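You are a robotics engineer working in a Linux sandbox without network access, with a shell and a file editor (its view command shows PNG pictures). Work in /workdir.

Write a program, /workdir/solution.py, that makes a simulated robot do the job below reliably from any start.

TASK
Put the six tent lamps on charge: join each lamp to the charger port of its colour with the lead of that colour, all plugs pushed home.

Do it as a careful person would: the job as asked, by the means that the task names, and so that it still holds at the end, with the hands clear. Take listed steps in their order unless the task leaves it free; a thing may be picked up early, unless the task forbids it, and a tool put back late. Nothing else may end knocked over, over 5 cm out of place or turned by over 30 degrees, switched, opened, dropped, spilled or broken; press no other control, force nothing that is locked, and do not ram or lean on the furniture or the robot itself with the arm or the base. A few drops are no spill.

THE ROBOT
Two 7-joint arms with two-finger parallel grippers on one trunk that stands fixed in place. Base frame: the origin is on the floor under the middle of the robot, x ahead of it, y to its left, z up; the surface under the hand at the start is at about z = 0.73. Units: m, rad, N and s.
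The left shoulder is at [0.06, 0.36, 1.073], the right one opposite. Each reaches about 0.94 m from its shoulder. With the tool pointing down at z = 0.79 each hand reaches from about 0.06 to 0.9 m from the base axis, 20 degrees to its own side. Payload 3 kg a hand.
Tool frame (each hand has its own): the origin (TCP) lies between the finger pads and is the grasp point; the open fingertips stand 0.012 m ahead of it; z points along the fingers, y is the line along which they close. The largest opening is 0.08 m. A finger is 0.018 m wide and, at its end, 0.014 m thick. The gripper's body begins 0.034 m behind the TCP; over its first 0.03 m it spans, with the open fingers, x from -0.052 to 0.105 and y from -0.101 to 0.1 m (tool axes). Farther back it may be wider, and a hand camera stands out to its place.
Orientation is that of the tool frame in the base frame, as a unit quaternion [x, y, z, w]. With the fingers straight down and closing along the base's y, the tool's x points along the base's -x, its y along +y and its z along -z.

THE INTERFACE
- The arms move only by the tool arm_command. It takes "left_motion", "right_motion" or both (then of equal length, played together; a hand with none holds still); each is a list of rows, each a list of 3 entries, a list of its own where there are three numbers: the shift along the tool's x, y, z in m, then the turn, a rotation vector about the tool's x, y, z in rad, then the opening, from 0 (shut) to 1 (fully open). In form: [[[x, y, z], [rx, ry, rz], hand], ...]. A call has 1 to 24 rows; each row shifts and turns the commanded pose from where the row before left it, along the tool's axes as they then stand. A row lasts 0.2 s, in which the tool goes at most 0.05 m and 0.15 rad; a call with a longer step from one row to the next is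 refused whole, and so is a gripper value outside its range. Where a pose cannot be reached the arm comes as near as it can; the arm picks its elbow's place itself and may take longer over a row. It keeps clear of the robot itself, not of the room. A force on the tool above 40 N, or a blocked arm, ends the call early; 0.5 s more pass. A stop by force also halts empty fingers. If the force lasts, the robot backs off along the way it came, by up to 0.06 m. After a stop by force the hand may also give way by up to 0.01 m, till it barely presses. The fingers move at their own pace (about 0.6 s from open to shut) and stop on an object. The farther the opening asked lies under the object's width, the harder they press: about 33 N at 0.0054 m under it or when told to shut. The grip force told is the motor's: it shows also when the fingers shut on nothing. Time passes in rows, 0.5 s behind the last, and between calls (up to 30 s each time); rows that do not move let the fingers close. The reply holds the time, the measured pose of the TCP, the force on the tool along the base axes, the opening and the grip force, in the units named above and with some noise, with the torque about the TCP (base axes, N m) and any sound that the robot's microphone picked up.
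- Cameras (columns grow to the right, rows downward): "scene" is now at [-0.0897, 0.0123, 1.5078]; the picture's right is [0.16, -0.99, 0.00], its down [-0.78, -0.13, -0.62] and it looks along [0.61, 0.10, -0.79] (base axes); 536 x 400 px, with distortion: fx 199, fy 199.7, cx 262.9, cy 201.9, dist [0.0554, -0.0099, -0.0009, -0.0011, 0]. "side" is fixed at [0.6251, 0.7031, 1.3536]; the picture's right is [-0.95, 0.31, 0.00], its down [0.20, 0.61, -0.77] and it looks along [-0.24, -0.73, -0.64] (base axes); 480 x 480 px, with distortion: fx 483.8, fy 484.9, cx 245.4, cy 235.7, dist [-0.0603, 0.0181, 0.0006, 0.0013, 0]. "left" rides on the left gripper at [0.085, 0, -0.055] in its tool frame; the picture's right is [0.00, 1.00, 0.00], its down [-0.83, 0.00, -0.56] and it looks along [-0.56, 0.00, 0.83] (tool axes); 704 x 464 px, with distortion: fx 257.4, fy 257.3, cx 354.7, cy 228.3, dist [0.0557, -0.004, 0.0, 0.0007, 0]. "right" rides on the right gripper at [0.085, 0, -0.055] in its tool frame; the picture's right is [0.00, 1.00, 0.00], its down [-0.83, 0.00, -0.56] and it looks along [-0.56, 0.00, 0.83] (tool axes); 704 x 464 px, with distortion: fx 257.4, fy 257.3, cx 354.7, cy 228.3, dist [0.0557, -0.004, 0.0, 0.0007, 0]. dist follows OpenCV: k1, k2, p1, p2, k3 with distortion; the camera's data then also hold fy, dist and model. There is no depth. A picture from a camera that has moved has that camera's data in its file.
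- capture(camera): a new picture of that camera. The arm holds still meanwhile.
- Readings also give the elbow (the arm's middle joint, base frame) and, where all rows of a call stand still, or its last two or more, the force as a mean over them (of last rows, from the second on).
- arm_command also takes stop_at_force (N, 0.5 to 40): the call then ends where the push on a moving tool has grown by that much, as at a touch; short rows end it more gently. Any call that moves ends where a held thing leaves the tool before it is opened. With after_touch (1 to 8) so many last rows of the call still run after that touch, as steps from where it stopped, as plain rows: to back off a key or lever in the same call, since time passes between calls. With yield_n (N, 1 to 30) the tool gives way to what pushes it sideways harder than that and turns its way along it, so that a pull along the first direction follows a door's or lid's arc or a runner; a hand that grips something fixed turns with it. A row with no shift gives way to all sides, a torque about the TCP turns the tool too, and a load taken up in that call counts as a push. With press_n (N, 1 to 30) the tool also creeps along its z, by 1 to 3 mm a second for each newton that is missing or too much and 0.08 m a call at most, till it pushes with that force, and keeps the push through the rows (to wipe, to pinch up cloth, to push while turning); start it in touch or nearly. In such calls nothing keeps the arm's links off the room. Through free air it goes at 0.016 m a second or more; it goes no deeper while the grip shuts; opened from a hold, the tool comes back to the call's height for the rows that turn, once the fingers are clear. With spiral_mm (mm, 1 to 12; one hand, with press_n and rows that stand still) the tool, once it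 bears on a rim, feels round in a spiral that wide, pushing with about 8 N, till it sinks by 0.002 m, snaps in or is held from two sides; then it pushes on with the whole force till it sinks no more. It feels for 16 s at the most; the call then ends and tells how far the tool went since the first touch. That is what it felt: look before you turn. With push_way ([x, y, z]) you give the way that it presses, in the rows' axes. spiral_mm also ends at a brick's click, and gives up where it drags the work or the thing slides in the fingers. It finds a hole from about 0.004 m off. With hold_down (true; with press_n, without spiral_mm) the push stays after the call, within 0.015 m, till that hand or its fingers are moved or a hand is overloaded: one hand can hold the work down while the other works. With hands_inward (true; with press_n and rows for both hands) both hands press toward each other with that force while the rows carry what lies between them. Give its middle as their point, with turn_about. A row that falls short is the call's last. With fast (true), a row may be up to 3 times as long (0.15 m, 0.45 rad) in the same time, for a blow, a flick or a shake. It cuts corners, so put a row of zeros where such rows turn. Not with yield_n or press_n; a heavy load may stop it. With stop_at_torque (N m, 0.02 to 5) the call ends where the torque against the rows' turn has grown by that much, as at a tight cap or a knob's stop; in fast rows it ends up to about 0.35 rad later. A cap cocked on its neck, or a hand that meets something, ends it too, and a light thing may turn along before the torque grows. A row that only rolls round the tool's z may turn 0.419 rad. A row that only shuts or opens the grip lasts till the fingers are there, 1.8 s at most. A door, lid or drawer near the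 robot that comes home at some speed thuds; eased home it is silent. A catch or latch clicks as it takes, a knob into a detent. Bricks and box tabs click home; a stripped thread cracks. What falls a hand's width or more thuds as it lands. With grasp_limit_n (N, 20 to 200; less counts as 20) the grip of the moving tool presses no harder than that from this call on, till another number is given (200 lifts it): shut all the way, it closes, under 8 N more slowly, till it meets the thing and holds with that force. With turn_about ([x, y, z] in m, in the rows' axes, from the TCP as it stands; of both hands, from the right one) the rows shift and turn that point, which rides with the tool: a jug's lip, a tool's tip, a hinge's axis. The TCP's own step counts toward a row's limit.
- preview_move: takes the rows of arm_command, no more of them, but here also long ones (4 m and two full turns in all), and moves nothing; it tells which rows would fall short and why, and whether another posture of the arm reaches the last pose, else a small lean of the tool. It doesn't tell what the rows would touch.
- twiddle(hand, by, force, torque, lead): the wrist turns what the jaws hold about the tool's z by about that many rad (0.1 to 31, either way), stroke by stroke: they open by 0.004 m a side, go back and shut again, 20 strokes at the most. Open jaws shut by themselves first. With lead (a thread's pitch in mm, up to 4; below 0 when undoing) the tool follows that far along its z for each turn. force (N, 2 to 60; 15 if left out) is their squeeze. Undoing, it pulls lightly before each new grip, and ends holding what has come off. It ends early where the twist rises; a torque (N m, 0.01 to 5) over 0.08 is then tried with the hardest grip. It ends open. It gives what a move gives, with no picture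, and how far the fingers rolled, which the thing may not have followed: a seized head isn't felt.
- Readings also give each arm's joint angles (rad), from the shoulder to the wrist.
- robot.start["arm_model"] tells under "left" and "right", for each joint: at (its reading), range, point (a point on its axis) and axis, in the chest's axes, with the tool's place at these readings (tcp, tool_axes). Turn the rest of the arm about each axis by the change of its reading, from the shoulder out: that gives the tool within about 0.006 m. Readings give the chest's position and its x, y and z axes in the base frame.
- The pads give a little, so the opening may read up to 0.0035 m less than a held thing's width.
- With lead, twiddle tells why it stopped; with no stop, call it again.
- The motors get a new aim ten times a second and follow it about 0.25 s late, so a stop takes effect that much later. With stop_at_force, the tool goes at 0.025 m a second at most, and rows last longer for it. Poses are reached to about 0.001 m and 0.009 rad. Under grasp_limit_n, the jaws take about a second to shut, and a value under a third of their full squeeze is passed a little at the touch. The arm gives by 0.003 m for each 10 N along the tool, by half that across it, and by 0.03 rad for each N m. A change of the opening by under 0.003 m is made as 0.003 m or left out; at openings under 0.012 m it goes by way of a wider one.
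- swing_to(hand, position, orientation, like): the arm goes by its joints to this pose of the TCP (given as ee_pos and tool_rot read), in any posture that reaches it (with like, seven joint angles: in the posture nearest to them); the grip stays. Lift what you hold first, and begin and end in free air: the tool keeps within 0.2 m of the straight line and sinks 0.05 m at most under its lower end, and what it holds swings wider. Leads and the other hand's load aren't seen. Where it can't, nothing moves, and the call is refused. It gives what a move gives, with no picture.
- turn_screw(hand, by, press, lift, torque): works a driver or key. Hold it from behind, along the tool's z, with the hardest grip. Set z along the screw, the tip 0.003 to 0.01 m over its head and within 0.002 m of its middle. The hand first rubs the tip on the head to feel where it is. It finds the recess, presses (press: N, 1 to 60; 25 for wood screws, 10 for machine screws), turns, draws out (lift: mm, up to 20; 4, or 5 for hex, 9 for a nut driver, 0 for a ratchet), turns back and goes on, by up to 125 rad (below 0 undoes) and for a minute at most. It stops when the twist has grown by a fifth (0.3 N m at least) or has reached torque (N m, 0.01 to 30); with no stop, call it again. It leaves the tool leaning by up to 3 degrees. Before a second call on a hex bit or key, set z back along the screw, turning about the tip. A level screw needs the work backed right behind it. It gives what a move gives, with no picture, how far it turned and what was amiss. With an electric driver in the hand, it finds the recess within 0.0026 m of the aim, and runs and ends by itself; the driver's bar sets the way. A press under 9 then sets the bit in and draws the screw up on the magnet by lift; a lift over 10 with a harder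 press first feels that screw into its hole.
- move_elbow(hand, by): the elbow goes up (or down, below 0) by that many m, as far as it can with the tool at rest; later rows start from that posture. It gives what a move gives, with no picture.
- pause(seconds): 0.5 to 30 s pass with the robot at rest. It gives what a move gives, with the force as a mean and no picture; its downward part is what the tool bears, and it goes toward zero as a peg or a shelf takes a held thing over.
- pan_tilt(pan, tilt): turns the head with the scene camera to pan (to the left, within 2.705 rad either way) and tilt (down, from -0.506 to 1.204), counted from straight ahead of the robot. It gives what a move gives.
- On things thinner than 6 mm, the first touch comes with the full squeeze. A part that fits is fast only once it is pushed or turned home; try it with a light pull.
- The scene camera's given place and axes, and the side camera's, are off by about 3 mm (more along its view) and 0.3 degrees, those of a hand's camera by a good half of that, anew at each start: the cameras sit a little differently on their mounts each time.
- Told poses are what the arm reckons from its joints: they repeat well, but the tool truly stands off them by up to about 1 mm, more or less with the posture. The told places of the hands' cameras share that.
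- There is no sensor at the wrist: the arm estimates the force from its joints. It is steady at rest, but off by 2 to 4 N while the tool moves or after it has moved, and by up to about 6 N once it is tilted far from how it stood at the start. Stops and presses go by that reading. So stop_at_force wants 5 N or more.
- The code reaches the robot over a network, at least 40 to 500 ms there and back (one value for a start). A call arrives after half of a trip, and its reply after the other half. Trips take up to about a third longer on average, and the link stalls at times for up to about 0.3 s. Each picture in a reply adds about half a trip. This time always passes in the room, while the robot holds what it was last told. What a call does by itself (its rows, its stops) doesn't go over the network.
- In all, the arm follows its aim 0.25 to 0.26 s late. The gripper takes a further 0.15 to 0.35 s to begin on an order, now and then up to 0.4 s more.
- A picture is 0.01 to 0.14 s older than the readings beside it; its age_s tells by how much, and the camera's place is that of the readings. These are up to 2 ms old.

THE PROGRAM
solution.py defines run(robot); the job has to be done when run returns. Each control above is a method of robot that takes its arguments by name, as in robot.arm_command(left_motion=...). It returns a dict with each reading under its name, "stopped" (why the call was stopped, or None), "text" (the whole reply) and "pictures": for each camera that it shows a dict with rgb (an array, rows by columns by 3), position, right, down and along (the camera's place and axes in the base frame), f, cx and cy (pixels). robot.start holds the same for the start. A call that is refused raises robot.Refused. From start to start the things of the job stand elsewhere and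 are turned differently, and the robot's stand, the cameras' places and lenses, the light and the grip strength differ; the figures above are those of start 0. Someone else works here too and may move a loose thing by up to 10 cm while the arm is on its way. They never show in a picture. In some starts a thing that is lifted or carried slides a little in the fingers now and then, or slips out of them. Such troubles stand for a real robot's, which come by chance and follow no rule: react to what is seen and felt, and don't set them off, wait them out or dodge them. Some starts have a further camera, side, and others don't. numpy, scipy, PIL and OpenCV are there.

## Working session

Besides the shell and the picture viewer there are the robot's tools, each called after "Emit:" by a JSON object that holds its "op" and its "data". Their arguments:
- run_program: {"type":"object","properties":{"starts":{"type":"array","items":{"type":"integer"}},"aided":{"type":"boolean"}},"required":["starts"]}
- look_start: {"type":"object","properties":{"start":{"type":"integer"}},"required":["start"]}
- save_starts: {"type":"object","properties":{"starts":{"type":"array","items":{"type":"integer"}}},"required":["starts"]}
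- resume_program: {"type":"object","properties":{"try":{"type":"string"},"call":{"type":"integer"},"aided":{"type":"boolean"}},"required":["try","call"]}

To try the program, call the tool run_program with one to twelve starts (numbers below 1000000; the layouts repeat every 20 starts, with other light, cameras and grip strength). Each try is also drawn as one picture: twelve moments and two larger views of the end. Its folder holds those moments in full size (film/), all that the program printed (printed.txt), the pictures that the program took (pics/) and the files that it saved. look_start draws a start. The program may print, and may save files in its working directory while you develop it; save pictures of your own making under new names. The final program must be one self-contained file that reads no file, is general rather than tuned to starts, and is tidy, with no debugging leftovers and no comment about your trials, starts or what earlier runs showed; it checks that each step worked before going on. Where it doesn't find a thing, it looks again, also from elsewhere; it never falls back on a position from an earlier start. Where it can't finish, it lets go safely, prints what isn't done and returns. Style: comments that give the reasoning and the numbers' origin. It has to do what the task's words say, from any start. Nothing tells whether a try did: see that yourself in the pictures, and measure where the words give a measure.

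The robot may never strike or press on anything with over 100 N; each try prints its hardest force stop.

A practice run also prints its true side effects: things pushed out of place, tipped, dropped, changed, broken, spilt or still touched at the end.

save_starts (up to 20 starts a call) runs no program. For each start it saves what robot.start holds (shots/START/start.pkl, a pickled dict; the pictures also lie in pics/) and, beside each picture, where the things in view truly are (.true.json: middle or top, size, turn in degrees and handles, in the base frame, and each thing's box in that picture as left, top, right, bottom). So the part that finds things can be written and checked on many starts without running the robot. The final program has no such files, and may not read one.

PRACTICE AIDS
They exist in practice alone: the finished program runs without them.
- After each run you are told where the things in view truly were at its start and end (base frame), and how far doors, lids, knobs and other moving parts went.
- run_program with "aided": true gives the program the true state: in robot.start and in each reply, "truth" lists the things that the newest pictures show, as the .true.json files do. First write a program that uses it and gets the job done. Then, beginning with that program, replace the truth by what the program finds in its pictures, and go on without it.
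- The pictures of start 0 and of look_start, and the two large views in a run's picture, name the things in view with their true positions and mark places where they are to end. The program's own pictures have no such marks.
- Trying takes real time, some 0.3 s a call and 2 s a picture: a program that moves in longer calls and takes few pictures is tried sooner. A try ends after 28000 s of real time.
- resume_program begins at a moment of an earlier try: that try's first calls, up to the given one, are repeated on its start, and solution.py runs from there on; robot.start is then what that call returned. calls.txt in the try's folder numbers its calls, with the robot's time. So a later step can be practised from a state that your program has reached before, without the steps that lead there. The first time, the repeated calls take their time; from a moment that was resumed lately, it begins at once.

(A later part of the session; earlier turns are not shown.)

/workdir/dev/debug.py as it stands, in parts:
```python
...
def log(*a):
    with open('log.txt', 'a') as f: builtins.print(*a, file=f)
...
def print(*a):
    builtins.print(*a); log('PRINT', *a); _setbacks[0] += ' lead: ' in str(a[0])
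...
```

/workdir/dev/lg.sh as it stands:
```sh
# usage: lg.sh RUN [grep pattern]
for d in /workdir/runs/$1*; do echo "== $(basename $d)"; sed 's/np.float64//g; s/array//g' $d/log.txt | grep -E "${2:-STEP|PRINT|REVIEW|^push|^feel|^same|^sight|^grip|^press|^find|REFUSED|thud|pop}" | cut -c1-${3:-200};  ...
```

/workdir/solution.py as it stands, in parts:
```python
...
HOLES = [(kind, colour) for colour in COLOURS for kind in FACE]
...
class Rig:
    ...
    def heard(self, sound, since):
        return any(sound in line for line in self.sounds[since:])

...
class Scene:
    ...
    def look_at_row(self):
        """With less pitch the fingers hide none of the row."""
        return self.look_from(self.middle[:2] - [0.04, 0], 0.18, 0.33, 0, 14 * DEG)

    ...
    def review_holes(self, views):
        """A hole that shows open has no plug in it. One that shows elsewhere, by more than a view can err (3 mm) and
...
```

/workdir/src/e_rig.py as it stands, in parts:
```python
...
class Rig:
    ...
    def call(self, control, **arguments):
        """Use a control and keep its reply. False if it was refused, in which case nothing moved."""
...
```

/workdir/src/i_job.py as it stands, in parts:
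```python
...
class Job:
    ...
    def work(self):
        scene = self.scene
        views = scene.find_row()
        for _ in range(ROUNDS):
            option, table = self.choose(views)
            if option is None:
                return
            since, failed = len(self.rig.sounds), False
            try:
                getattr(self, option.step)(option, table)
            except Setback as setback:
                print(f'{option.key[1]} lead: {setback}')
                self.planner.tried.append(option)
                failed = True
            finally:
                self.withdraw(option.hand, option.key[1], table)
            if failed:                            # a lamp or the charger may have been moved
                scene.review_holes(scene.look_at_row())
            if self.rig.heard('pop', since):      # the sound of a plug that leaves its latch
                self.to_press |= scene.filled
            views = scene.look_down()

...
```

View /workdir/dev/b.png

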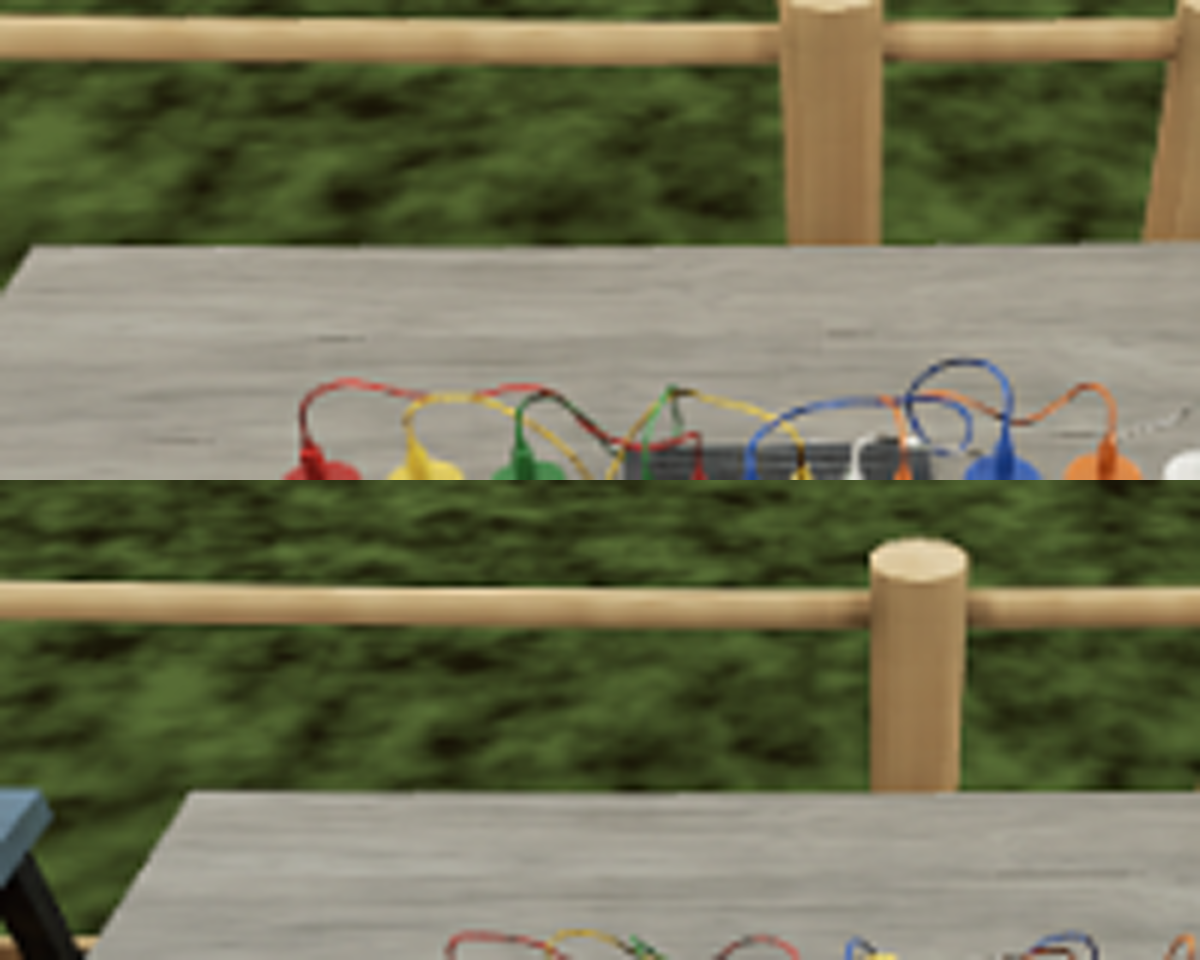

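```bash
cd /workdir; python3 - <<'E'
import cv2,glob,numpy as np
t=[]
for s in (102,108):
    f=sorted(glob.glob(f'runs/029_start{s}/film/*.png'))[-1]
    im=cv2.imread(f)
    t.append(cv2.resize(im[145:205,200:450],None,fx=5,fy=5,interpolation=cv2.INTER_CUBIC))
cv2.imwrite('dev/b.png',np.vstack(t))
t=[]
for n in '344_left 347_right 350_right 355_right 365_right 390_left 409_left 412_left 415_left 427_left 442_left 443_right'.split():
    im=cv2.imread(f'runs/029_start110/pics/{n}.png')[40:440,130:600].copy()
    cv2.putText(im,n,(5,20),0,0.7,(0,255,255),2); t.append(im)
cv2.imwrite('dev/a.png',np.vstack([np.hstack(t[i:i+4]) for i in range(0,12,4)]))
E
sed -n 575,622p runs/028_start36/log.txt | sed 's/np.float64//g; s/array//g' | cut -c1-150
```

```text
   #455 t=861/1897 l [0.4001 0.5498 1.1003 | 0 20 -0] e[ 0.1 -0.2  0.3] F[-0.9, 0.2, 0.4] w0.0194 q[-0.1 -0.3 -0.3  2.3 -0.2  1.5 -0.3]  
   #455 t=861/1897 r [0.5205 -0.3222 0.8078 | -67 35 0] e[ 0.1  0.  -0.3] F[-0.6, 0.8, 1.3] w0.0194 q[-0.   0.4 -0.   2.3  0.7  0.9  0.5]  
   look right 456
same_plug [1.3 1.3] 9 q0.90
   #457 t=863/1900 r [0.5157 -0.3007 0.7646 | -58 35 0] e[ 0.   0.1 -0.5] F[-0.5, 0.4, 1.7] w0.0194 q[-0.   0.5 -0.   2.2  0.7  0.9  0.4]  
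   #458 t=866/1904 r [0.5107 -0.2926 0.7464 | -58 35 0] e[-0.1  0.4  0.4] F[-0.3, -0.9, 1.2] w0.0194 q[-0.   0.6  0.   2.2  0.7  0.8  0.4] {'stop_at_f
   look right 459
same_plug [ 0.8 -1.1] -1 q0.82
   #460 t=867/1907 r [0.5108 -0.2928 0.7460 | -58 35 0] e[-0.   0.2  0. ] F[-1.0, -0.9, 1.2] w0.0125 q[-0.   0.6  0.   2.2  0.7  0.8  0.4]  
   #461 t=871/1916 r [0.5668 -0.2204 1.0699 | -0 0 0] e[ 0.1  0.2 -0.1] F[-0.2, -1.1, 1.6] w0.0125 q[ 0.2 -0.1  0.1  2.1  0.   1.1  0.3]  
   #462 t=874 move_elbow right el[ 0.1  -0.14  1.31] q[-1.4 -0.8  1.4  2.1  0.8  1.3 -0.3] 
   #463 t=878/1938 r [0.6705 -0.2882 0.9412 | -0 -55 0] e[ 0.6  1.1 -0.2] F[-0.5, -0.1, 1.7] w0.0125 q[-1.6 -1.   1.8  2.2  2.4  0.5 -1.5]  
   #464 t=879/1941 r [0.6702 -0.2889 0.9062 | -0 -55 -0] e[ 0.3  0.4 -0.2] F[-0.4, -0.6, 1.2] w0.0125 q[-1.7 -1.1  1.9  2.2  2.6  0.5 -1.5]  
   look right 465
sight_hole ('lamp', 'orange') True [0.  0.1 0. ] calls 2
   #466 t=881/1946 r [0.6600 -0.2883 0.8617 | -0 -55 0] e[0.1 1.  0.3] F[-0.1, -0.5, 1.5] w0.0125 q[-1.7 -1.2  1.9  2.2  2.7  0.5 -1.6]  
   #467 t=883/1951 r [0.6601 -0.2887 0.8495 | -0 -55 0] e[ 0.2  0.6 10.1] F[-0.4, -0.7, 3.4] w0.0125 q[-1.7 -1.2  2.   2.2  2.7  0.6 -1.6] {'stop_at_f
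   #468 t=885/1958 r [0.6692 -0.2899 0.8472 | -0 -55 0] e[-0.7 -0.6  2.7] F[-4.4, -0.3, 9.9] w0.0125 q[-1.7 -1.2  2.   2.2  2.7  0.6 -1.6]  
feel_for_hole ('lamp', 'orange') face -1.9 peck [0. 0.] sank 2.3
   #469 t=886/1961 r [0.6685 -0.2899 0.8472 | -0 -56 0] e[-1.3 -0.6  5.7] F[-5.9, -0.2, 17.1] w0.0125 q[-1.7 -1.2  2.   2.2  2.7  0.6 -1.6]  
   #470 t=887/1964 r [0.6682 -0.2902 0.8464 | -0 -56 0] e[-1.2 -0.9  7.9] F[-4.6, -0.1, 24.0] w0.0125 q[-1.7 -1.3  2.   2.2  2.7  0.6 -1.6]  
   #471 t=888/1968 r [0.6678 -0.2902 0.8460 | -0 -56 0] e[-1.4 -0.9 10.5] F[-4.9, 0.3, 30.0] w0.0125 q[-1.7 -1.3  2.   2.2  2.7  0.6 -1.6]  
   #472 t=888/1971 r [0.6678 -0.2900 0.8466 | -0 -56 0] e[0.  0.2 0.6] F[-1.1, 0.1, 4.9] w0.0125 q[-1.7 -1.3  2.   2.2  2.7  0.6 -1.6]  
push False depth 2.9
   #473 t=890/1974 r [0.6674 -0.2899 0.8463 | -0 -56 0] e[-0.4  0.3  0.3] F[-0.7, -0.3, 1.7] w0.0227 q[-1.7 -1.3  2.   2.2  2.7  0.6 -1.6]  
   #474 t=891/1976 r [0.6704 -0.2891 0.8477 | 0 -45 0] e[ 0.5  0.2 -0.3] F[-1.7, 0.3, 4.0] w0.0227 q[-1.8 -1.1  2.   2.1  2.3  0.5 -1.4]  
   #475 t=892/1979 r [0.6702 -0.2890 0.8477 | 0 -45 0] e[ 0.3  0.3 -0.3] F[-2.0, 0.4, 3.9] w0.0125 q[-1.8 -1.1  2.   2.1  2.3  0.5 -1.4]  
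grip_standing ('lamp', 'orange')
   #476 t=893/1982 r [0.6704 -0.2892 0.8449 | -0 -45 0] e[ 0.5  0.1 -0.1] F[-2.0, 0.7, 3.9] w0.0125 q[-1.8 -1.1  2.   2.1  2.3  0.5 -1.4]  
   #477 t=894/1984 r [0.6694 -0.2898 0.8450 | -0 -45 0] e[-0.5 -0.5  3. ] F[-3.8, 0.4, 10.1] w0.0125 q[-1.8 -1.1  2.   2.1  2.4  0.5 -1.4]  
   #478 t=895/1986 r [0.6694 -0.2898 0.8449 | -0 -45 -0] e[-0.5 -0.5  5.9] F[-5.7, 0.5, 18.3] w0.0125 q[-1.8 -1.1  2.   2.1  2.4  0.5 -1.4]  
   #479 t=896/1989 r [0.6695 -0.2895 0.8444 | -0 -46 0] e[-0.3 -0.2  8.4] F[-4.9, 0.7, 24.4] w0.0125 q[-1.8 -1.1  2.   2.1  2.4  0.5 -1.4]  
   #480 t=896/1992 r [0.6689 -0.2898 0.8434 | -0 -46 0] e[-0.9 -0.5 10.4] F[-6.0, 0.9, 29.4] w0.0128 q[-1.8 -1.1  2.   2.1  2.4  0.5 -1.4]  
   #481 t=897/1994 r [0.6683 -0.2900 0.8414 | -0 -46 0] e[-1.3 -0.7 11.4] F[-6.0, 1.5, 32.1] w0.0128 q[-1.8 -1.1  2.   2.1  2.4  0.5 -1.4]  
   #482 t=898/1997 r [0.6674 -0.2896 0.8427 | -0 -46 0] e[-0.9  0.4  1.3] F[-2.9, 1.3, 7.5] w0.0125 q[-1.8 -1.1  2.   2.1  2.4  0.5 -1.4]  
push False depth 6.8
   #483 t=900/2001 r [0.6672 -0.2896 0.8432 | -0 -46 0] e[-1.1  0.4  1.8] F[-1.3, 1.3, 3.4] w0.0227 q[-1.8 -1.1  2.   2.1  2.4  0.5 -1.4]  
   #484 t=900/2003 r [0.6699 -0.2887 0.8483 | 0 -45 0] e[-0.   0.6  0.3] F[-1.5, 0.7, 1.7] w0.0227 q[-1.8 -1.1  2.   2.1  2.3  0.5 -1.4]  
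   #485 t=902/2006 r [0.6699 -0.2889 0.8482 | 0 -45 0] e[-0.   0.4  0.2] F[-1.4, 0.7, 1.7] w0.0125 q[-1.8 -1.1  2.   2.1  2.4  0.5 -1.4]  
grip_standing ('lamp', 'orange')
   #486 t=902/2008 r [0.6694 -0.2893 0.8464 | 0 -45 0] e[-0.5 -0.   1.4] F[-2.7, 0.0, 5.5] w0.0125 q[-1.8 -1.1  2.   2.1  2.4  0.5 -1.4]  
   #487 t=903/2011 r [0.6694 -0.2896 0.8461 | 0 -45 0] e[-0.5 -0.3  4.1] F[-4.2, 1.4, 12.0] w0.0125 q[-1.8 -1.1  2.   2.1  2.4  0.5 -1.4]  
   #488 t=904/2013 r [0.6696 -0.2894 0.8456 | 0 -46 0] e[-0.3 -0.1  6.6] F[-4.6, 0.7, 19.6] w0.0125 q[-1.8 -1.1  2.   2.1  2.4  0.5 -1.4]  
   #489 t=905/2015 r [0.6697 -0.2893 0.8448 | 0 -46 0] e[-0.2 -0.   8.8] F[-4.3, 0.4, 25.8] w0.0125 q[-1.8 -1.1  2.   2.1  2.4  0.5 -1.4]  
   #490 t=906/2018 r [0.6691 -0.2895 0.8433 | 0 -46 0] e[-0.8 -0.2 10.3] F[-5.4, 0.3, 29.6] w0.0125 q[-1.8 -1.1  2.   2.1  2.4  0.5 -1.4]  
   #491 t=906/2020 r [0.6682 -0.2897 0.8446 | -0 -46 0] e[-0.9 -0.2  1.3] F[-2.8, 0.1, 7.7] w0.0125 q[-1.8 -1.1  2.   2.1  2.4  0.5 -1.4]  
push False depth 4.9
   #492 t=909/2025 r [0.6677 -0.2897 0.8451 | -0 -46 0] e[-1.4 -0.2  1.8] F[-1.0, -0.3, 2.6] w0.0227 q[-1.8 -1.1  2.   2.1  2.4  0.5 -1.4]  
```

View /workdir/dev/b.png

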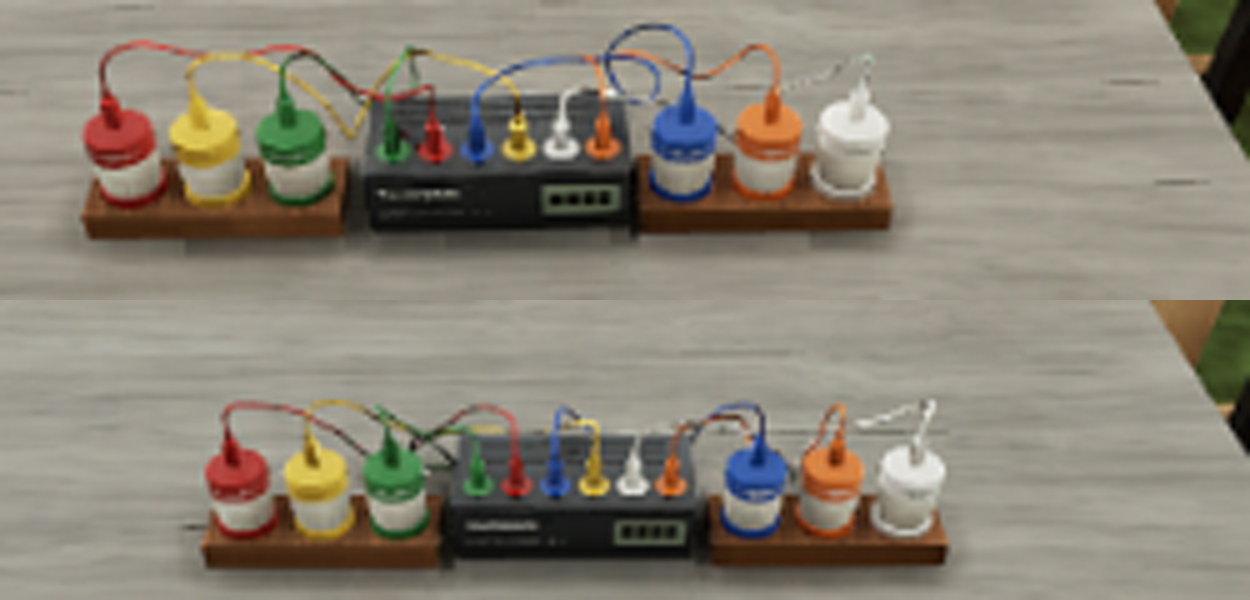

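View /workdir/dev/a.png

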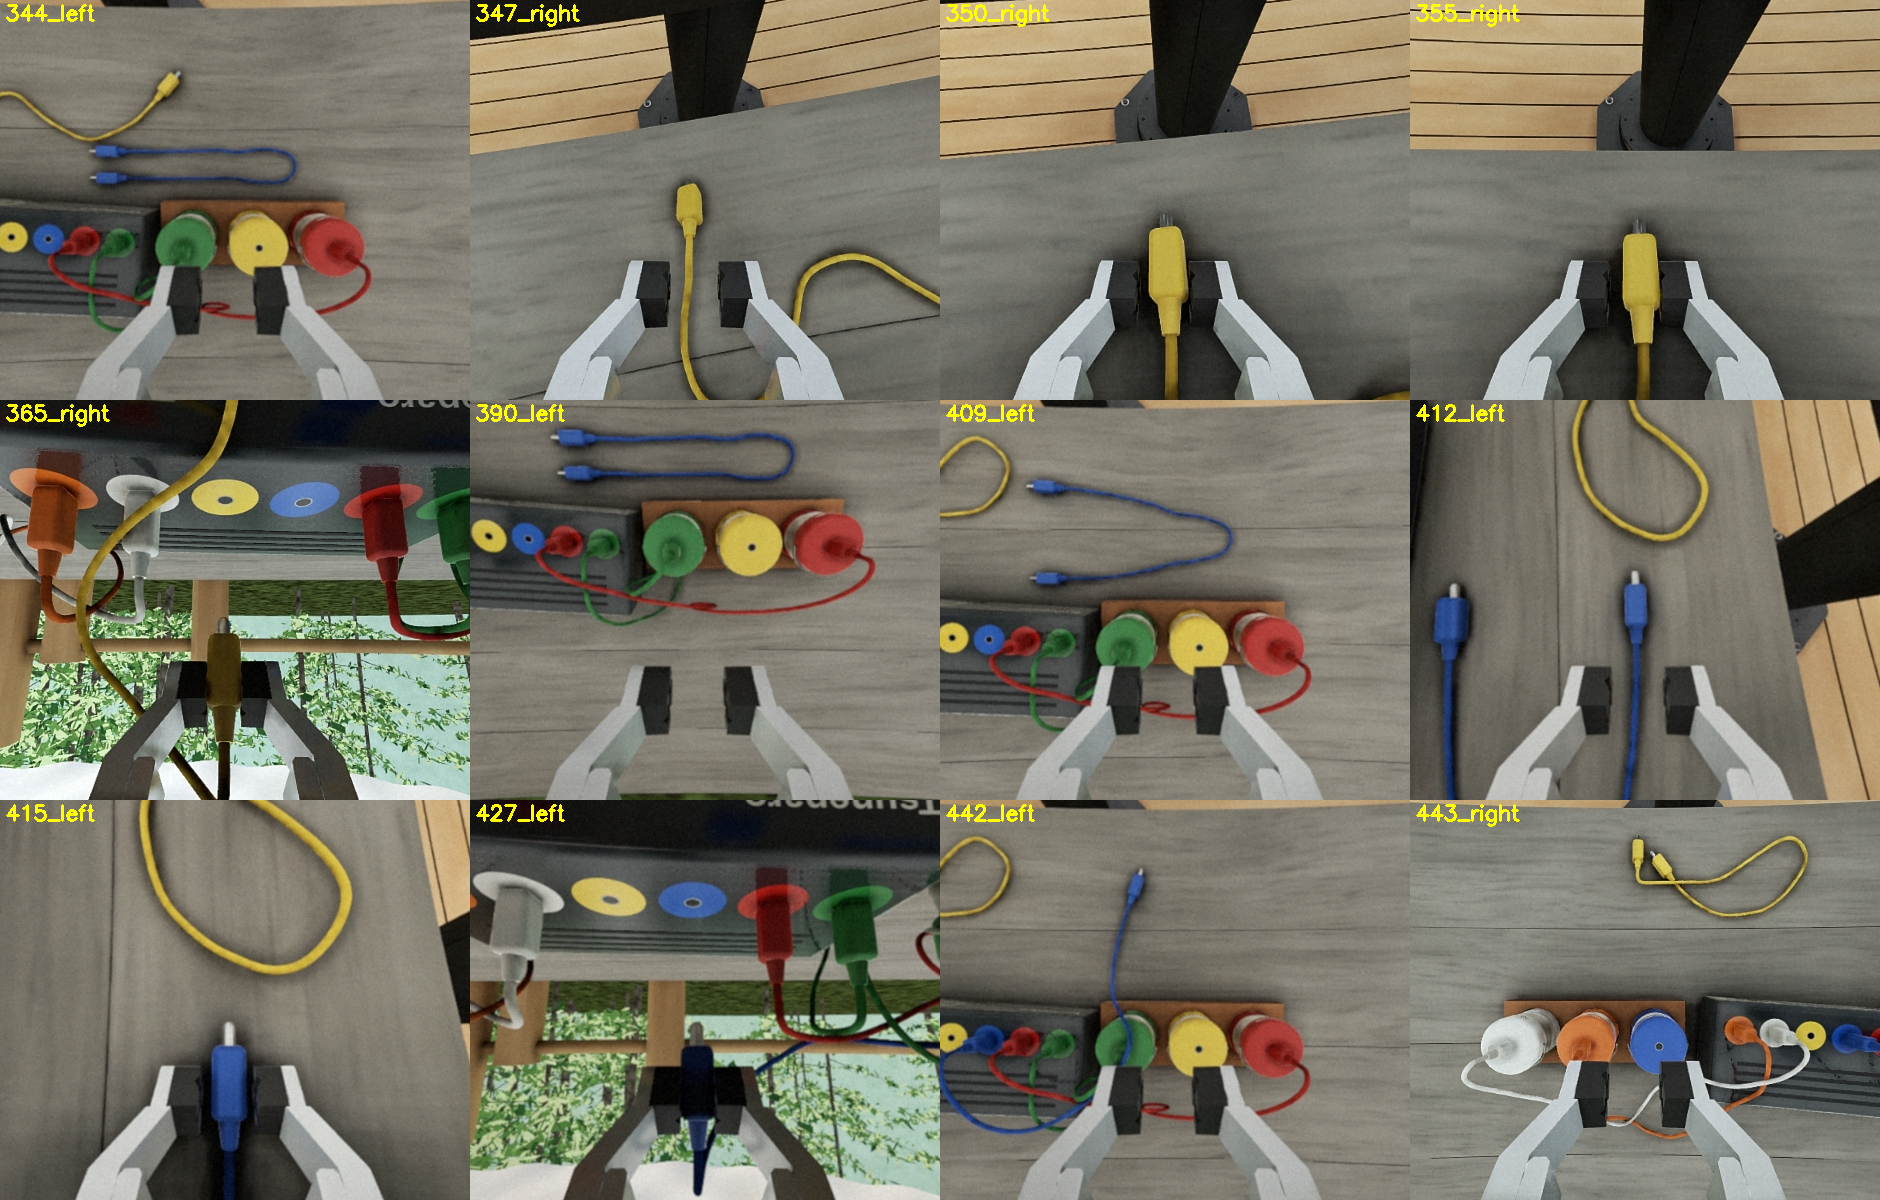

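```bash
cd /workdir; python3 - <<'E'
import cv2,glob,numpy as np
t=[]
for n in '304_left 308_left 312_left 315_left 329_left 341_left 342_right 345_right'.split():
    im=cv2.imread(f'runs/029_start110/pics/{n}.png')[20:440,110:600].copy()
    cv2.putText(im,n,(5,20),0,0.7,(0,255,255),2); t.append(im)
cv2.imwrite('dev/a.png',np.vstack([np.hstack(t[i:i+4]) for i in range(0,8,4)]))
E
sed -n 263,297p runs/029_start110/calls.txt | tr '\n' ';'
```

```text
263 557.8 s capture;264 569.0 s arm_command;265 569.4 s capture;266 572.5 s arm_command;267 575.5 s arm_command;268 580.8 s arm_command;269 581.1 s capture;270 583.7 s arm_command;271 584.8 s arm_command;272 585.2 s capture;273 588.0 s arm_command;274 589.1 s arm_command;275 590.5 s arm_command;276 592.9 s arm_command;277 598.5 s arm_command;278 601.8 s arm_command;279 606.7 s arm_command;280 609.6 s arm_command;281 613.2 s arm_command;282 615.3 s move_elbow;283 617.6 s arm_command;284 618.9 s arm_command;285 619.2 s capture;286 620.9 s arm_command;287 624.4 s arm_command;288 626.2 s arm_command;289 630.5 s arm_command;290 632.2 s arm_command;291 633.6 s arm_command;292 636.7 s arm_command;293 640.8 s swing_to;294 642.9 s swing_to;295 645.4 s arm_command;296 645.7 s capture;297 646.3 s capture;
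```

View /workdir/dev/a.png

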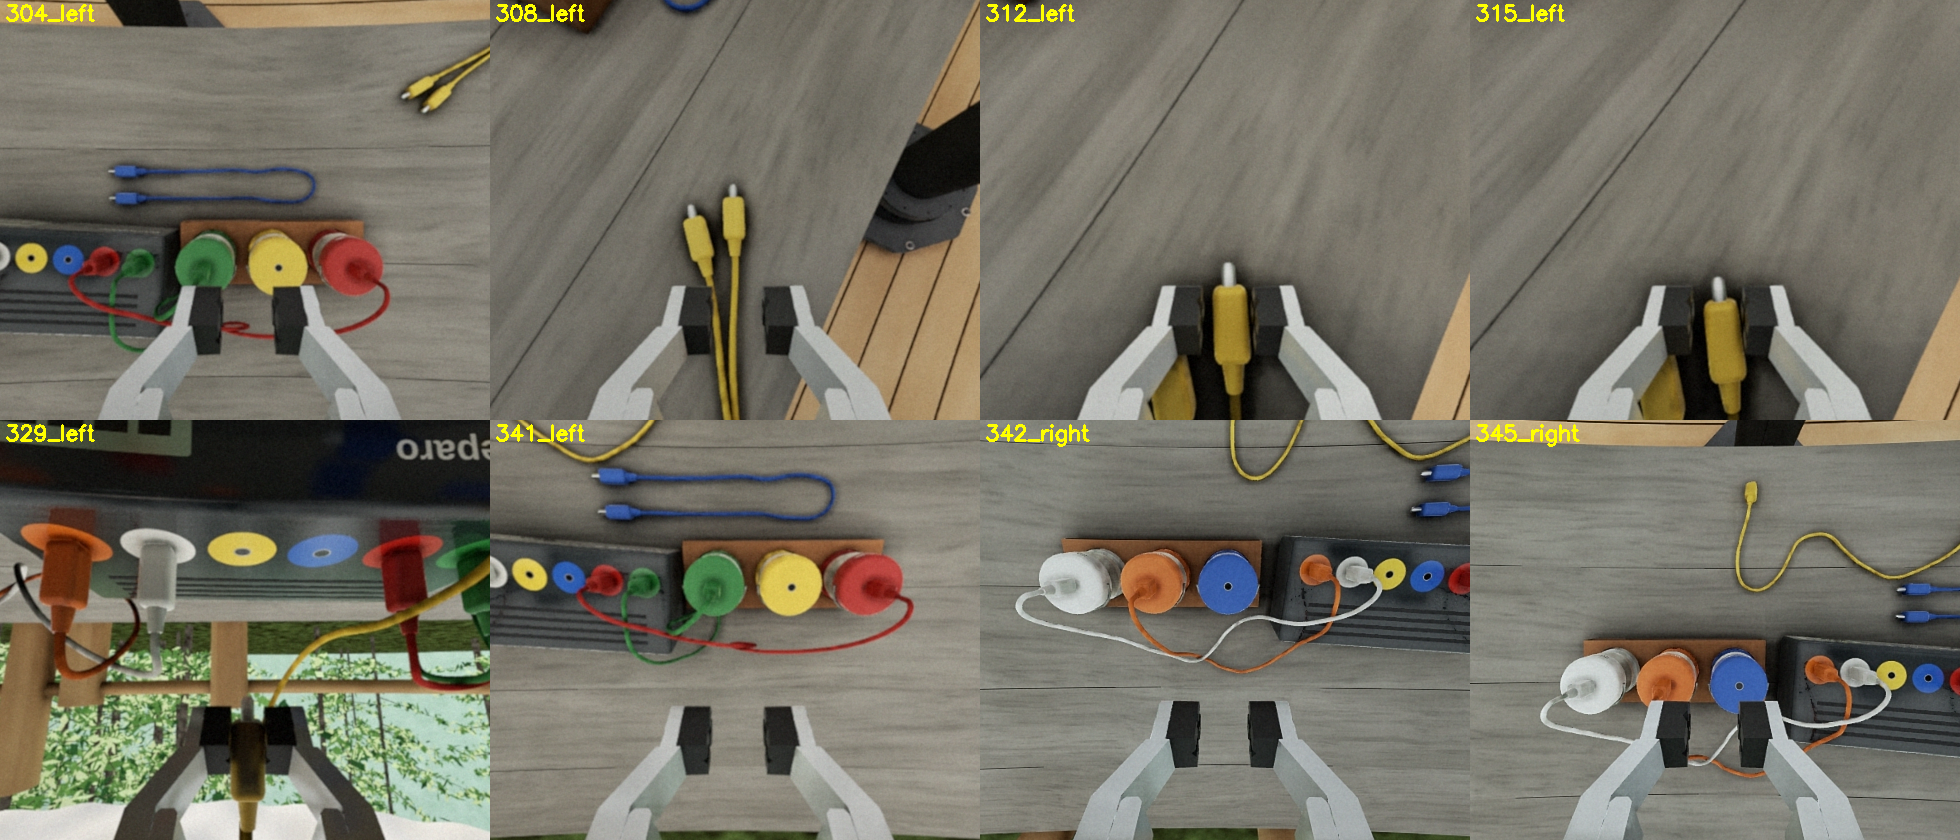

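```bash
cd /workdir; cat dev/debug.py | head -120; python3 - <<'E'
import glob,re
for d in sorted(glob.glob('/workdir/runs/02[678]_*')):
    L=[l.rstrip() for l in open(d+'/log.txt') if not l.startswith('   ')]
    steps=[];cur=None
    for l in L:
        l=l.replace('np.float64','').replace('array','')
        if l.startswith('STEP'): cur=[l]; steps.append(cur)
        elif cur: cur.append(l)
    for s in steps:
        sp=[l[10:] for l in s if l.startswith('same_plug')]
        if len(sp)>=3 or any('PRINT' in l and 'slipped' not in l for l in s):
            print(d[-11:],s[0][5:12],re.sub(r'.*(lean \d+.*) call.*',r'\1',s[0]),'|',' | '.join(sp),'|',[l[l.find('face'):] for l in s if l.startswith('feel_for')],[l[:40] for l in s if l.startswith(('PRINT','push False','INJECT'))])
E
```

```text
# ==== development logging (not part of the final program)
import builtins, pickle, time as _time
np.set_printoptions(precision=4, suppress=True, linewidth=200)
_T0 = _time.time()
def log(*a):
    with open('log.txt', 'a') as f: builtins.print(*a, file=f)
def deg(p): return f'[{p[0]:.4f} {p[1]:.4f} {p[2]:.4f} | {p[3]/DEG:.0f} {p[4]/DEG:.0f} {p[5]/DEG:.0f}]'
_play = Rig.play
_calls = [0]; _robot = []; _job = []
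def _extra(r): return [l[:330] for l in r['text'].split('\n') if not l.startswith(('time', 'left_', 'right_', 'chest', 'head', 'left joints', 'right joints', 'stops'))]
class Spy:
    def __init__(s, r): s._r = r; s.start = r.start; s.Refused = r.Refused; _robot.append(s)
    def __getattr__(s, n):
        def f(**k):
            _calls[0] += 1
            try: r = getattr(s._r, n)(**k)
            except s.Refused as e:
                log('   REFUSED', n, e); raise
            if n in ('swing_to', 'move_elbow'):
                h = k['hand']; log(f"   #{_calls[0]} t={r['time']:.0f} {n} {h} el{np.round(r[h+'_elbow'],2)} q{np.round(r[h+'_joint angles'],1)}", _extra(r) or '')
            return r
        return f
def _logged(self, tracks, **o):
    ok = _play(self, tracks, **o); r = self.reading
    for h in tracks:
        log(f"   #{_calls[0]} t={r['time']:.0f}/{_time.time()-_T0:.0f} {h[0]} {deg(self.pose(h))} e{((self.pose(h)-tracks[h][-1])[:3]*1000).round(1)} F{r[h+'_ft_force']} w{self.width(h)} q{np.round(r[h+'_joint angles'],1)}", {k: v for k, v in o.items() if k != 'push_way'} or '', _extra(r) or '')
    return ok
Rig.play = _logged
_look = Rig.look
def _looked(self, hand):
    v = _look(self, hand); v.number = _calls[0]; log('   look', hand, _calls[0]); p = self.pose(hand)
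    pickle.dump(dict(v.__dict__, rgb=v.rgb.astype(np.uint8), clear=None, mount=self.mount[hand], tool=p[:3], tool_axes=axes(p), opening=self.width(hand)), open(f'v{_calls[0]:04d}.pkl', 'wb'))
    return v
Rig.look = _looked
_next = Planner.next_step
def _nexted(self, table):
    pickle.dump({k: v for k, v in self.scene.__dict__.items() if k != 'rig'} | dict(spots=self.spots, failures=[Record(hand=f.hand, key=f.key, at=f.at) for f in self.tried], mount=self.rig.mount, posture=self.rig.posture), open(f's{_calls[0]:04d}.pkl', 'wb'))
    o = _next(self, table)
    if o: log('STEP', o.step, o.hand, o.key, 'cost', round(float(o.cost), 2), 'at', o.at[:2].round(3), 'buried', table.lie(o.key[1]).covered, f'{table.lie(o.key[1]).bare_from(o.plug.point if hasattr(o, "plug") else o.at):.2f}', 'lean', round(getattr(o, 'lean', 0) / DEG), *(['way', round(wrapped(o.way) / DEG), o.far] if hasattr(o, 'far') else ['SLIDE'] if getattr(o, 'run_up', 0) else []), 'call', _calls[0])
    else: log('STEP none', len(self.scene.filled))
    return o
Planner.next_step = _nexted
def _wrap(cls, name, show):
    f = getattr(cls, name)
    def g(self, *a, **k):
        r = f(self, *a, **k); t = show(self, r, *a, **k)
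        if t: log(name, t)
        return r
    setattr(cls, name, g)
_wrap(Scene, 'same_plug', lambda j, r, h, p, w: f'{((r.point - p.point)[:2] * 1000).round(1)} {wrapped(r.yaw - p.yaw) / DEG:.0f} q{r.quality:.2f}' if r else 'NONE')
_wrap(Job, 'feel_for_hole', lambda j, r, h, k: f'{k} face {(r - upright(j.hold, j.scene.holes[k])[2]) * 1000:.1f} peck {((j.rig.aim[h] - upright(j.hold, j.scene.holes[k]))[:2] * 1000).round()} sank {(r - j.rig.pose(h)[2]) * 1000:.1f}' + (j.__dict__.update(_face=r) or ''))
_wrap(Job, 'push', lambda j, r, h, rest: f'{r} depth {(getattr(j, "_face", 0) - j.rig.pose(h)[2]) * 1000:.1f}')
_wrap(Job, 'grip_standing', lambda j, r, h, k, d: f'{k}')
_wrap(Job, 'press_again', lambda j, r, o, t: f'{o.key}')
_wrap(Scene, 'find_row', lambda j, r: f'{j.middle} {len(j.holes)} mounts {[(m * 1000).round(1) for m in j.rig.mount.values()]}')
_sight = Job.sight_hole
def _sighted(self, hand, key):
    before, n = self.scene.holes[key].copy(), _calls[0]; r = _sight(self, hand, key)
    log('sight_hole', key, r, ((self.scene.holes[key] - before) * 1000).round(1), 'calls', _calls[0] - n); return r
Job.sight_hole = _sighted
_review = Scene.review_holes
def _reviewed(self, views):
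    h, f = dict(self.holes), set(self.filled); _review(self, views)
    for k in h:
        if np.any(h[k] != self.holes[k]): log('REVIEW moved', k, ((self.holes[k] - h[k]) * 1000).round(1))
    if f != self.filled: log('REVIEW open', f - self.filled)
Scene.review_holes = _reviewed
MAX_SETBACKS = 99
_setbacks = [0]
class _Abort(BaseException): pass
_withdraw = Job.withdraw
def _withdrawn(self, *a):
    _withdraw(self, *a)
    if _setbacks[0] >= MAX_SETBACKS:
        self.scene.look_down(); raise _Abort
Job.withdraw = _withdrawn
# test of the recovery: open the jaws for a moment at a random carry
SLIPS = 0
_carry = Job.carry; _slip = Record(left=None, count=0, rng=None)
def _carried(self, hand, *way, **k):
    if SLIPS and _slip.rng is None:
        _slip.rng = np.random.default_rng(int(abs(sum(_robot[0].start['pictures']['scene']['position'])) * 1e6))
        _slip.left = set(_slip.rng.choice(75, SLIPS, replace=False).tolist())
    _slip.count += 1
    if SLIPS and _slip.count - 1 in _slip.left:
        import sys
        log('INJECT slip before carry', _slip.count, 'from', sys._getframe(1).f_code.co_name, sys._getframe(2).f_code.co_name, deg(self.rig.aim[hand]), 'call', _calls[0])
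        self.rig.grip(hand, 0.022); self.rig.grip(hand, 0)
    return _carry(self, hand, *way, **k)
Job.carry = _carried
_work = Job.work
def _worked(self):
    try: _work(self)
    except Exception:
        import traceback; log(traceback.format_exc()); raise
Job.work = _worked
def print(*a):
    builtins.print(*a); log('PRINT', *a); _setbacks[0] += ' lead: ' in str(a[0])
_run = run
def run(robot):
    try: _run(Spy(robot))
    except _Abort: print('aborted')
026_start44 connect lean 45 | [ 0.5 -1.1] 1 q0.87 | [] ['PRINT white lead: something is under the']
026_start44 connect lean 45 | [ 0.2 -0.7] 2 q0.86 | [] ['PRINT white lead: something is under the']
026_start44 none 12 STEP none 12 |  | [] ['PRINT All six lamps are on charge.']
026_start46 connect lean 45 | [0.6 1.1] -1 q0.96 | [] ['PRINT green lead: something is under the']
026_start46 connect lean 45 | NONE | [] ['PRINT green lead: the plug is not where ']
026_start46 none 12 STEP none 12 |  | [] ['PRINT All six lamps are on charge.']
026_start50 connect lean 45 | [2. 0.] -0 q0.96 | [-0.6 -0.8] -2 q0.93 | [] ['PRINT yellow lead: the hand was held up']
026_start50 none 12 STEP none 12 |  | [] ['PRINT All six lamps are on charge.']
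026_start51 none 12 STEP none 12 |  | [] ['PRINT All six lamps are on charge.']
026_start52 connect lean 35 | [1.9 2.5] 1 q0.84 | [] ['PRINT orange lead: something is under th']
026_start52 none 12 STEP none 12 |  | [] ['PRINT All six lamps are on charge.']
026_start54 connect lean 45 | [ 1.4 -0.2] 1 q0.92 | [] ['PRINT white lead: something is under the']
026_start54 none 12 STEP none 12 |  | [] ['PRINT All six lamps are on charge.']
026_start55 connect lean 45 | [-0.1  1.1] 4 q0.94 | [] ['PRINT orange lead: something is under th']
026_start55 connect lean 45 | [-0.2  0.5] 4 q0.93 | [] ['PRINT orange lead: something is under th']
026_start55 rake le lean 0 way -179 0.08 |  | [] ['PRINT blue lead: the rake was held up']
026_start55 none 12 STEP none 12 |  | [] ['PRINT All six lamps are on charge.']
026_start56 connect lean 35 | [0.8 1. ] 1 q0.93 | [] ['PRINT orange lead: something is under th']
026_start56 none 12 STEP none 12 |  | [] ['PRINT All six lamps are on charge.']
026_start57 connect lean 45 | [0.6 1.2] 0 q0.96 | [] ['PRINT orange lead: something is under th']
026_start57 connect lean 45 | [0.4 1.5] -1 q0.94 | [] ['PRINT orange lead: something is under th']
026_start57 connect lean 45 | [2.7 2.8] 0 q0.95 | [] ['PRINT red lead: something is under the f']
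026_start57 connect lean 45 | [1.5 2. ] -1 q0.95 | [] ['PRINT red lead: something is under the f']
026_start57 none 12 STEP none 12 |  | [] ['PRINT All six lamps are on charge.']
026_start58 none 12 STEP none 12 |  | [] ['PRINT All six lamps are on charge.']
026_start59 connect lean 45 | NONE | [] ['PRINT yellow lead: the plug is not where']
026_start59 connect lean 45 | NONE | [] ['PRINT yellow lead: the plug is not where']
026_start59 connect lean 45 | NONE | [] ['PRINT yellow lead: the plug is not where']
026_start59 connect lean 45 | NONE | [] ['PRINT yellow lead: the plug is not where']
026_start59 connect lean 45 | NONE | [] ['PRINT yellow lead: the plug is not where']
026_start59 connect lean 45 | NONE | [] ['PRINT yellow lead: the plug is not where']
026_start59 move_le lean 0 |  | [] ['PRINT yellow lead: the cable is not wher']
026_start59 move_le lean 0 |  | [] ['PRINT yellow lead: the cable is not wher']
026_start59 none 12 STEP none 12 |  | [] ['PRINT All six lamps are on charge.']
026_start62 none 12 STEP none 12 |  | [] ['PRINT All six lamps are on charge.']
027_start60 none 12 STEP none 12 |  | [] ['PRINT All six lamps are on charge.']
027_start64 none 12 STEP none 12 |  | [] ['PRINT All six lamps are on charge.']
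027_start65 connect lean 45 | [0.2 0.3] 1 q0.96 | [2.4 1.4] 1 q0.87 | [-0.9  0.3] -1 q0.80 | ['face -0.7 peck [0. 0.] sank 2.7'] []
027_start65 connect lean 45 SLIDE | [1.5 2.4] -2 q0.95 | [ 1.2 -5.5] 3 q0.89 | [] ['PRINT yellow lead: something is under th']
027_start65 connect lean 45 SLIDE | [-1.1 -1.5] 1 q0.87 | NONE | [] ['PRINT white lead: the port was not felt']
027_start65 none 12 STEP none 12 |  | [] ['PRINT All six lamps are on charge.']
027_start66 connect lean 35 | [ 0.2 -1.1] -3 q0.86 | [2.9 1.7] 12 q0.82 | [-1.2  1.2] 3 q0.89 | ['face -1.3 peck [0. 0.] sank 2.5'] ['push False depth 4.8']
027_start66 rake ri lean 0 way 170 0.08 |  | [] ['PRINT red lead: the rake was held up']
027_start66 rake ri lean 0 way 168 0.06 |  | [] ['PRINT red lead: the rake was held up']
027_start66 rake ri lean 0 way 172 0.04 |  | [] ['PRINT red lead: the rake was held up']
027_start66 none 12 STEP none 12 |  | [] ['PRINT All six lamps are on charge.']
027_start70 connect lean 35 | [1.2 0.4] -5 q0.94 | [4.1 0.9] -2 q0.86 | [ 0.1 -0.3] -1 q0.88 | ['face 0.8 peck [0. 0.] sank 3.4'] []
027_start70 connect lean 45 SLIDE | [-0.2 -1.8] -3 q0.94 | [-3.1  9.1] 7 q0.87 | [-3.4  6.7] 3 q0.86 | ['face -5.1 peck [0. 0.] sank 2.8'] ['push False depth 6.6']
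027_start70 none 12 STEP none 12 |  | [] ['PRINT All six lamps are on charge.']
027_start73 none 12 STEP none 12 |  | [] ['PRINT All six lamps are on charge.']
027_start75 none 12 STEP none 12 |  | [] ['PRINT All six lamps are on charge.']
027_start76 none 12 STEP none 12 |  | [] ['PRINT All six lamps are on charge.']
027_start77 none 12 STEP none 12 |  | [] ['PRINT All six lamps are on charge.']
027_start78 none 12 STEP none 12 |  | [] ['PRINT All six lamps are on charge.']
027_start79 connect lean 45 SLIDE | [-0.8 -1.1] 1 q0.95 | [ 6.4 18.2] -3 q0.72 | [ 6.6 13.2] -1 q0.73 | [] ['PRINT yellow lead: the port was not felt']
027_start79 none 12 STEP none 12 |  | [] ['PRINT All six lamps are on charge.']
027_start82 none 12 STEP none 12 |  | [] ['PRINT All six lamps are on charge.']
/028_start1 connect lean 45 | [-0.5 -0.9] -1 q0.94 | [] ['PRINT yellow lead: something is under th']
/028_start1 connect lean 35 | [0.6 0.2] -1 q0.96 | [] ['PRINT green lead: something is under the']
/028_start1 none 12 STEP none 12 |  | [] ['PRINT All six lamps are on charge.']
028_start11 none 12 STEP none 12 |  | [] ['PRINT All six lamps are on charge.']
028_start12 none 12 STEP none 12 |  | [] ['PRINT All six lamps are on charge.']
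028_start20 connect lean 45 | [-0.5  0.1] 1 q0.96 | [3.2 0.2] -3 q0.90 | [0.1 0.3] 0 q0.90 | ['face 0.7 peck [0. 0.] sank 2.4'] []
028_start20 connect lean 45 | [-1.1  0.1] 3 q0.92 | [-2.5  5.1] 5 q0.93 | [-0.9  0.3] 4 q0.92 | [] ['INJECT slip before carry 24 from feel_fo', 'PRINT yellow lead: the lead slipped out']
028_start20 connect lean 35 SLIDE | [ 0.3 -0.1] 1 q0.88 | [12.5  0.6] -5 q0.89 | [13.2  0.2] -4 q0.79 | ['face -1.6 peck [0. 0.] sank 2.7'] []
028_start20 rake le lean 0 way -180 0.1 |  | [] ['PRINT blue lead: the rake was held up']
028_start20 none 12 STEP none 12 |  | [] ['PRINT All six lamps are on charge.']
028_start27 none 10 STEP none 10 |  | [] ['PRINT Not done: no plug in the orange po']
028_start28 none 12 STEP none 12 |  | [] ['PRINT All six lamps are on charge.']
/028_start3 none 12 STEP none 12 |  | [] ['PRINT All six lamps are on charge.']
028_start34 connect lean 35 | [0.9 0.2] 1 q0.78 | [-5.9 -1. ] 5 q0.68 | [-7.6  1. ] 1 q0.66 | [] ['PRINT white lead: the plug sits wrongly ']
028_start34 none 12 STEP none 12 |  | [] ['PRINT All six lamps are on charge.']
028_start35 connect lean 45 | [-0.4  1.6] 2 q0.93 | [] ['PRINT orange lead: something is under th']
028_start35 connect lean 45 | [-0.2  1.4] 2 q0.93 | [ 5.3 -2. ] 0 q0.95 | [] ['PRINT orange lead: something is under th']
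028_start35 connect lean 45 SLIDE | [-0.7  0.4] 2 q0.93 | NONE | [] ['PRINT orange lead: the jaws closed on th']
028_start35 connect lean 45 | [1.5 2.3] -2 q0.96 | [] ['PRINT blue lead: something is under the ']
028_start35 connect lean 45 SLIDE | [1.4 2.1] -1 q0.96 | [] ['PRINT blue lead: something is under the ']
028_start35 none 12 STEP none 12 |  | [] ['PRINT All six lamps are on charge.']
028_start36 connect lean 35 SLIDE | [-0.4  0.6] -1 q0.91 | [] ['PRINT orange lead: something is under th']
028_start36 connect lean 35 SLIDE | [-1.2  1.2] -2 q0.94 | [13.5 -4.8] -7 q0.89 | [12.5 -5. ] -4 q0.93 | [] ['PRINT orange lead: the port was not felt']
028_start36 none 12 STEP none 12 |  | [] ['PRINT All six lamps are on charge.']
028_start66 none 10 STEP none 10 |  | [] ['PRINT Not done: no plug in the red port.']
/028_start9 none 10 STEP none 10 |  | [] ['PRINT Not done: no plug in the blue port']
```

```bash
cd /workdir; python3 - <<'E'
p='src/i_job.py'
s=open(p).read()
old="""            if failed:                            # a lamp or the charger may have been moved
                scene.review_holes(scene.look_at_row())
            if self.rig.heard('pop', since):      # the sound of a plug that leaves its latch
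"""
new="""            if failed or len(scene.filled) == len(HOLES):     # has a hole been moved, or is one open after all?
                scene.review_holes(scene.look_at_row())
            if self.rig.heard('pop', since):                  # the sound of a plug that leaves its latch
"""
assert old in s
open(p,'w').write(s.replace(old,new))
E
cat src/[a-y]_*.py > solution.py; awk 'length>120' solution.py; python3 -c "import solution"; cp solution.py dev/solution_030.py
```

```text
(no output)
```

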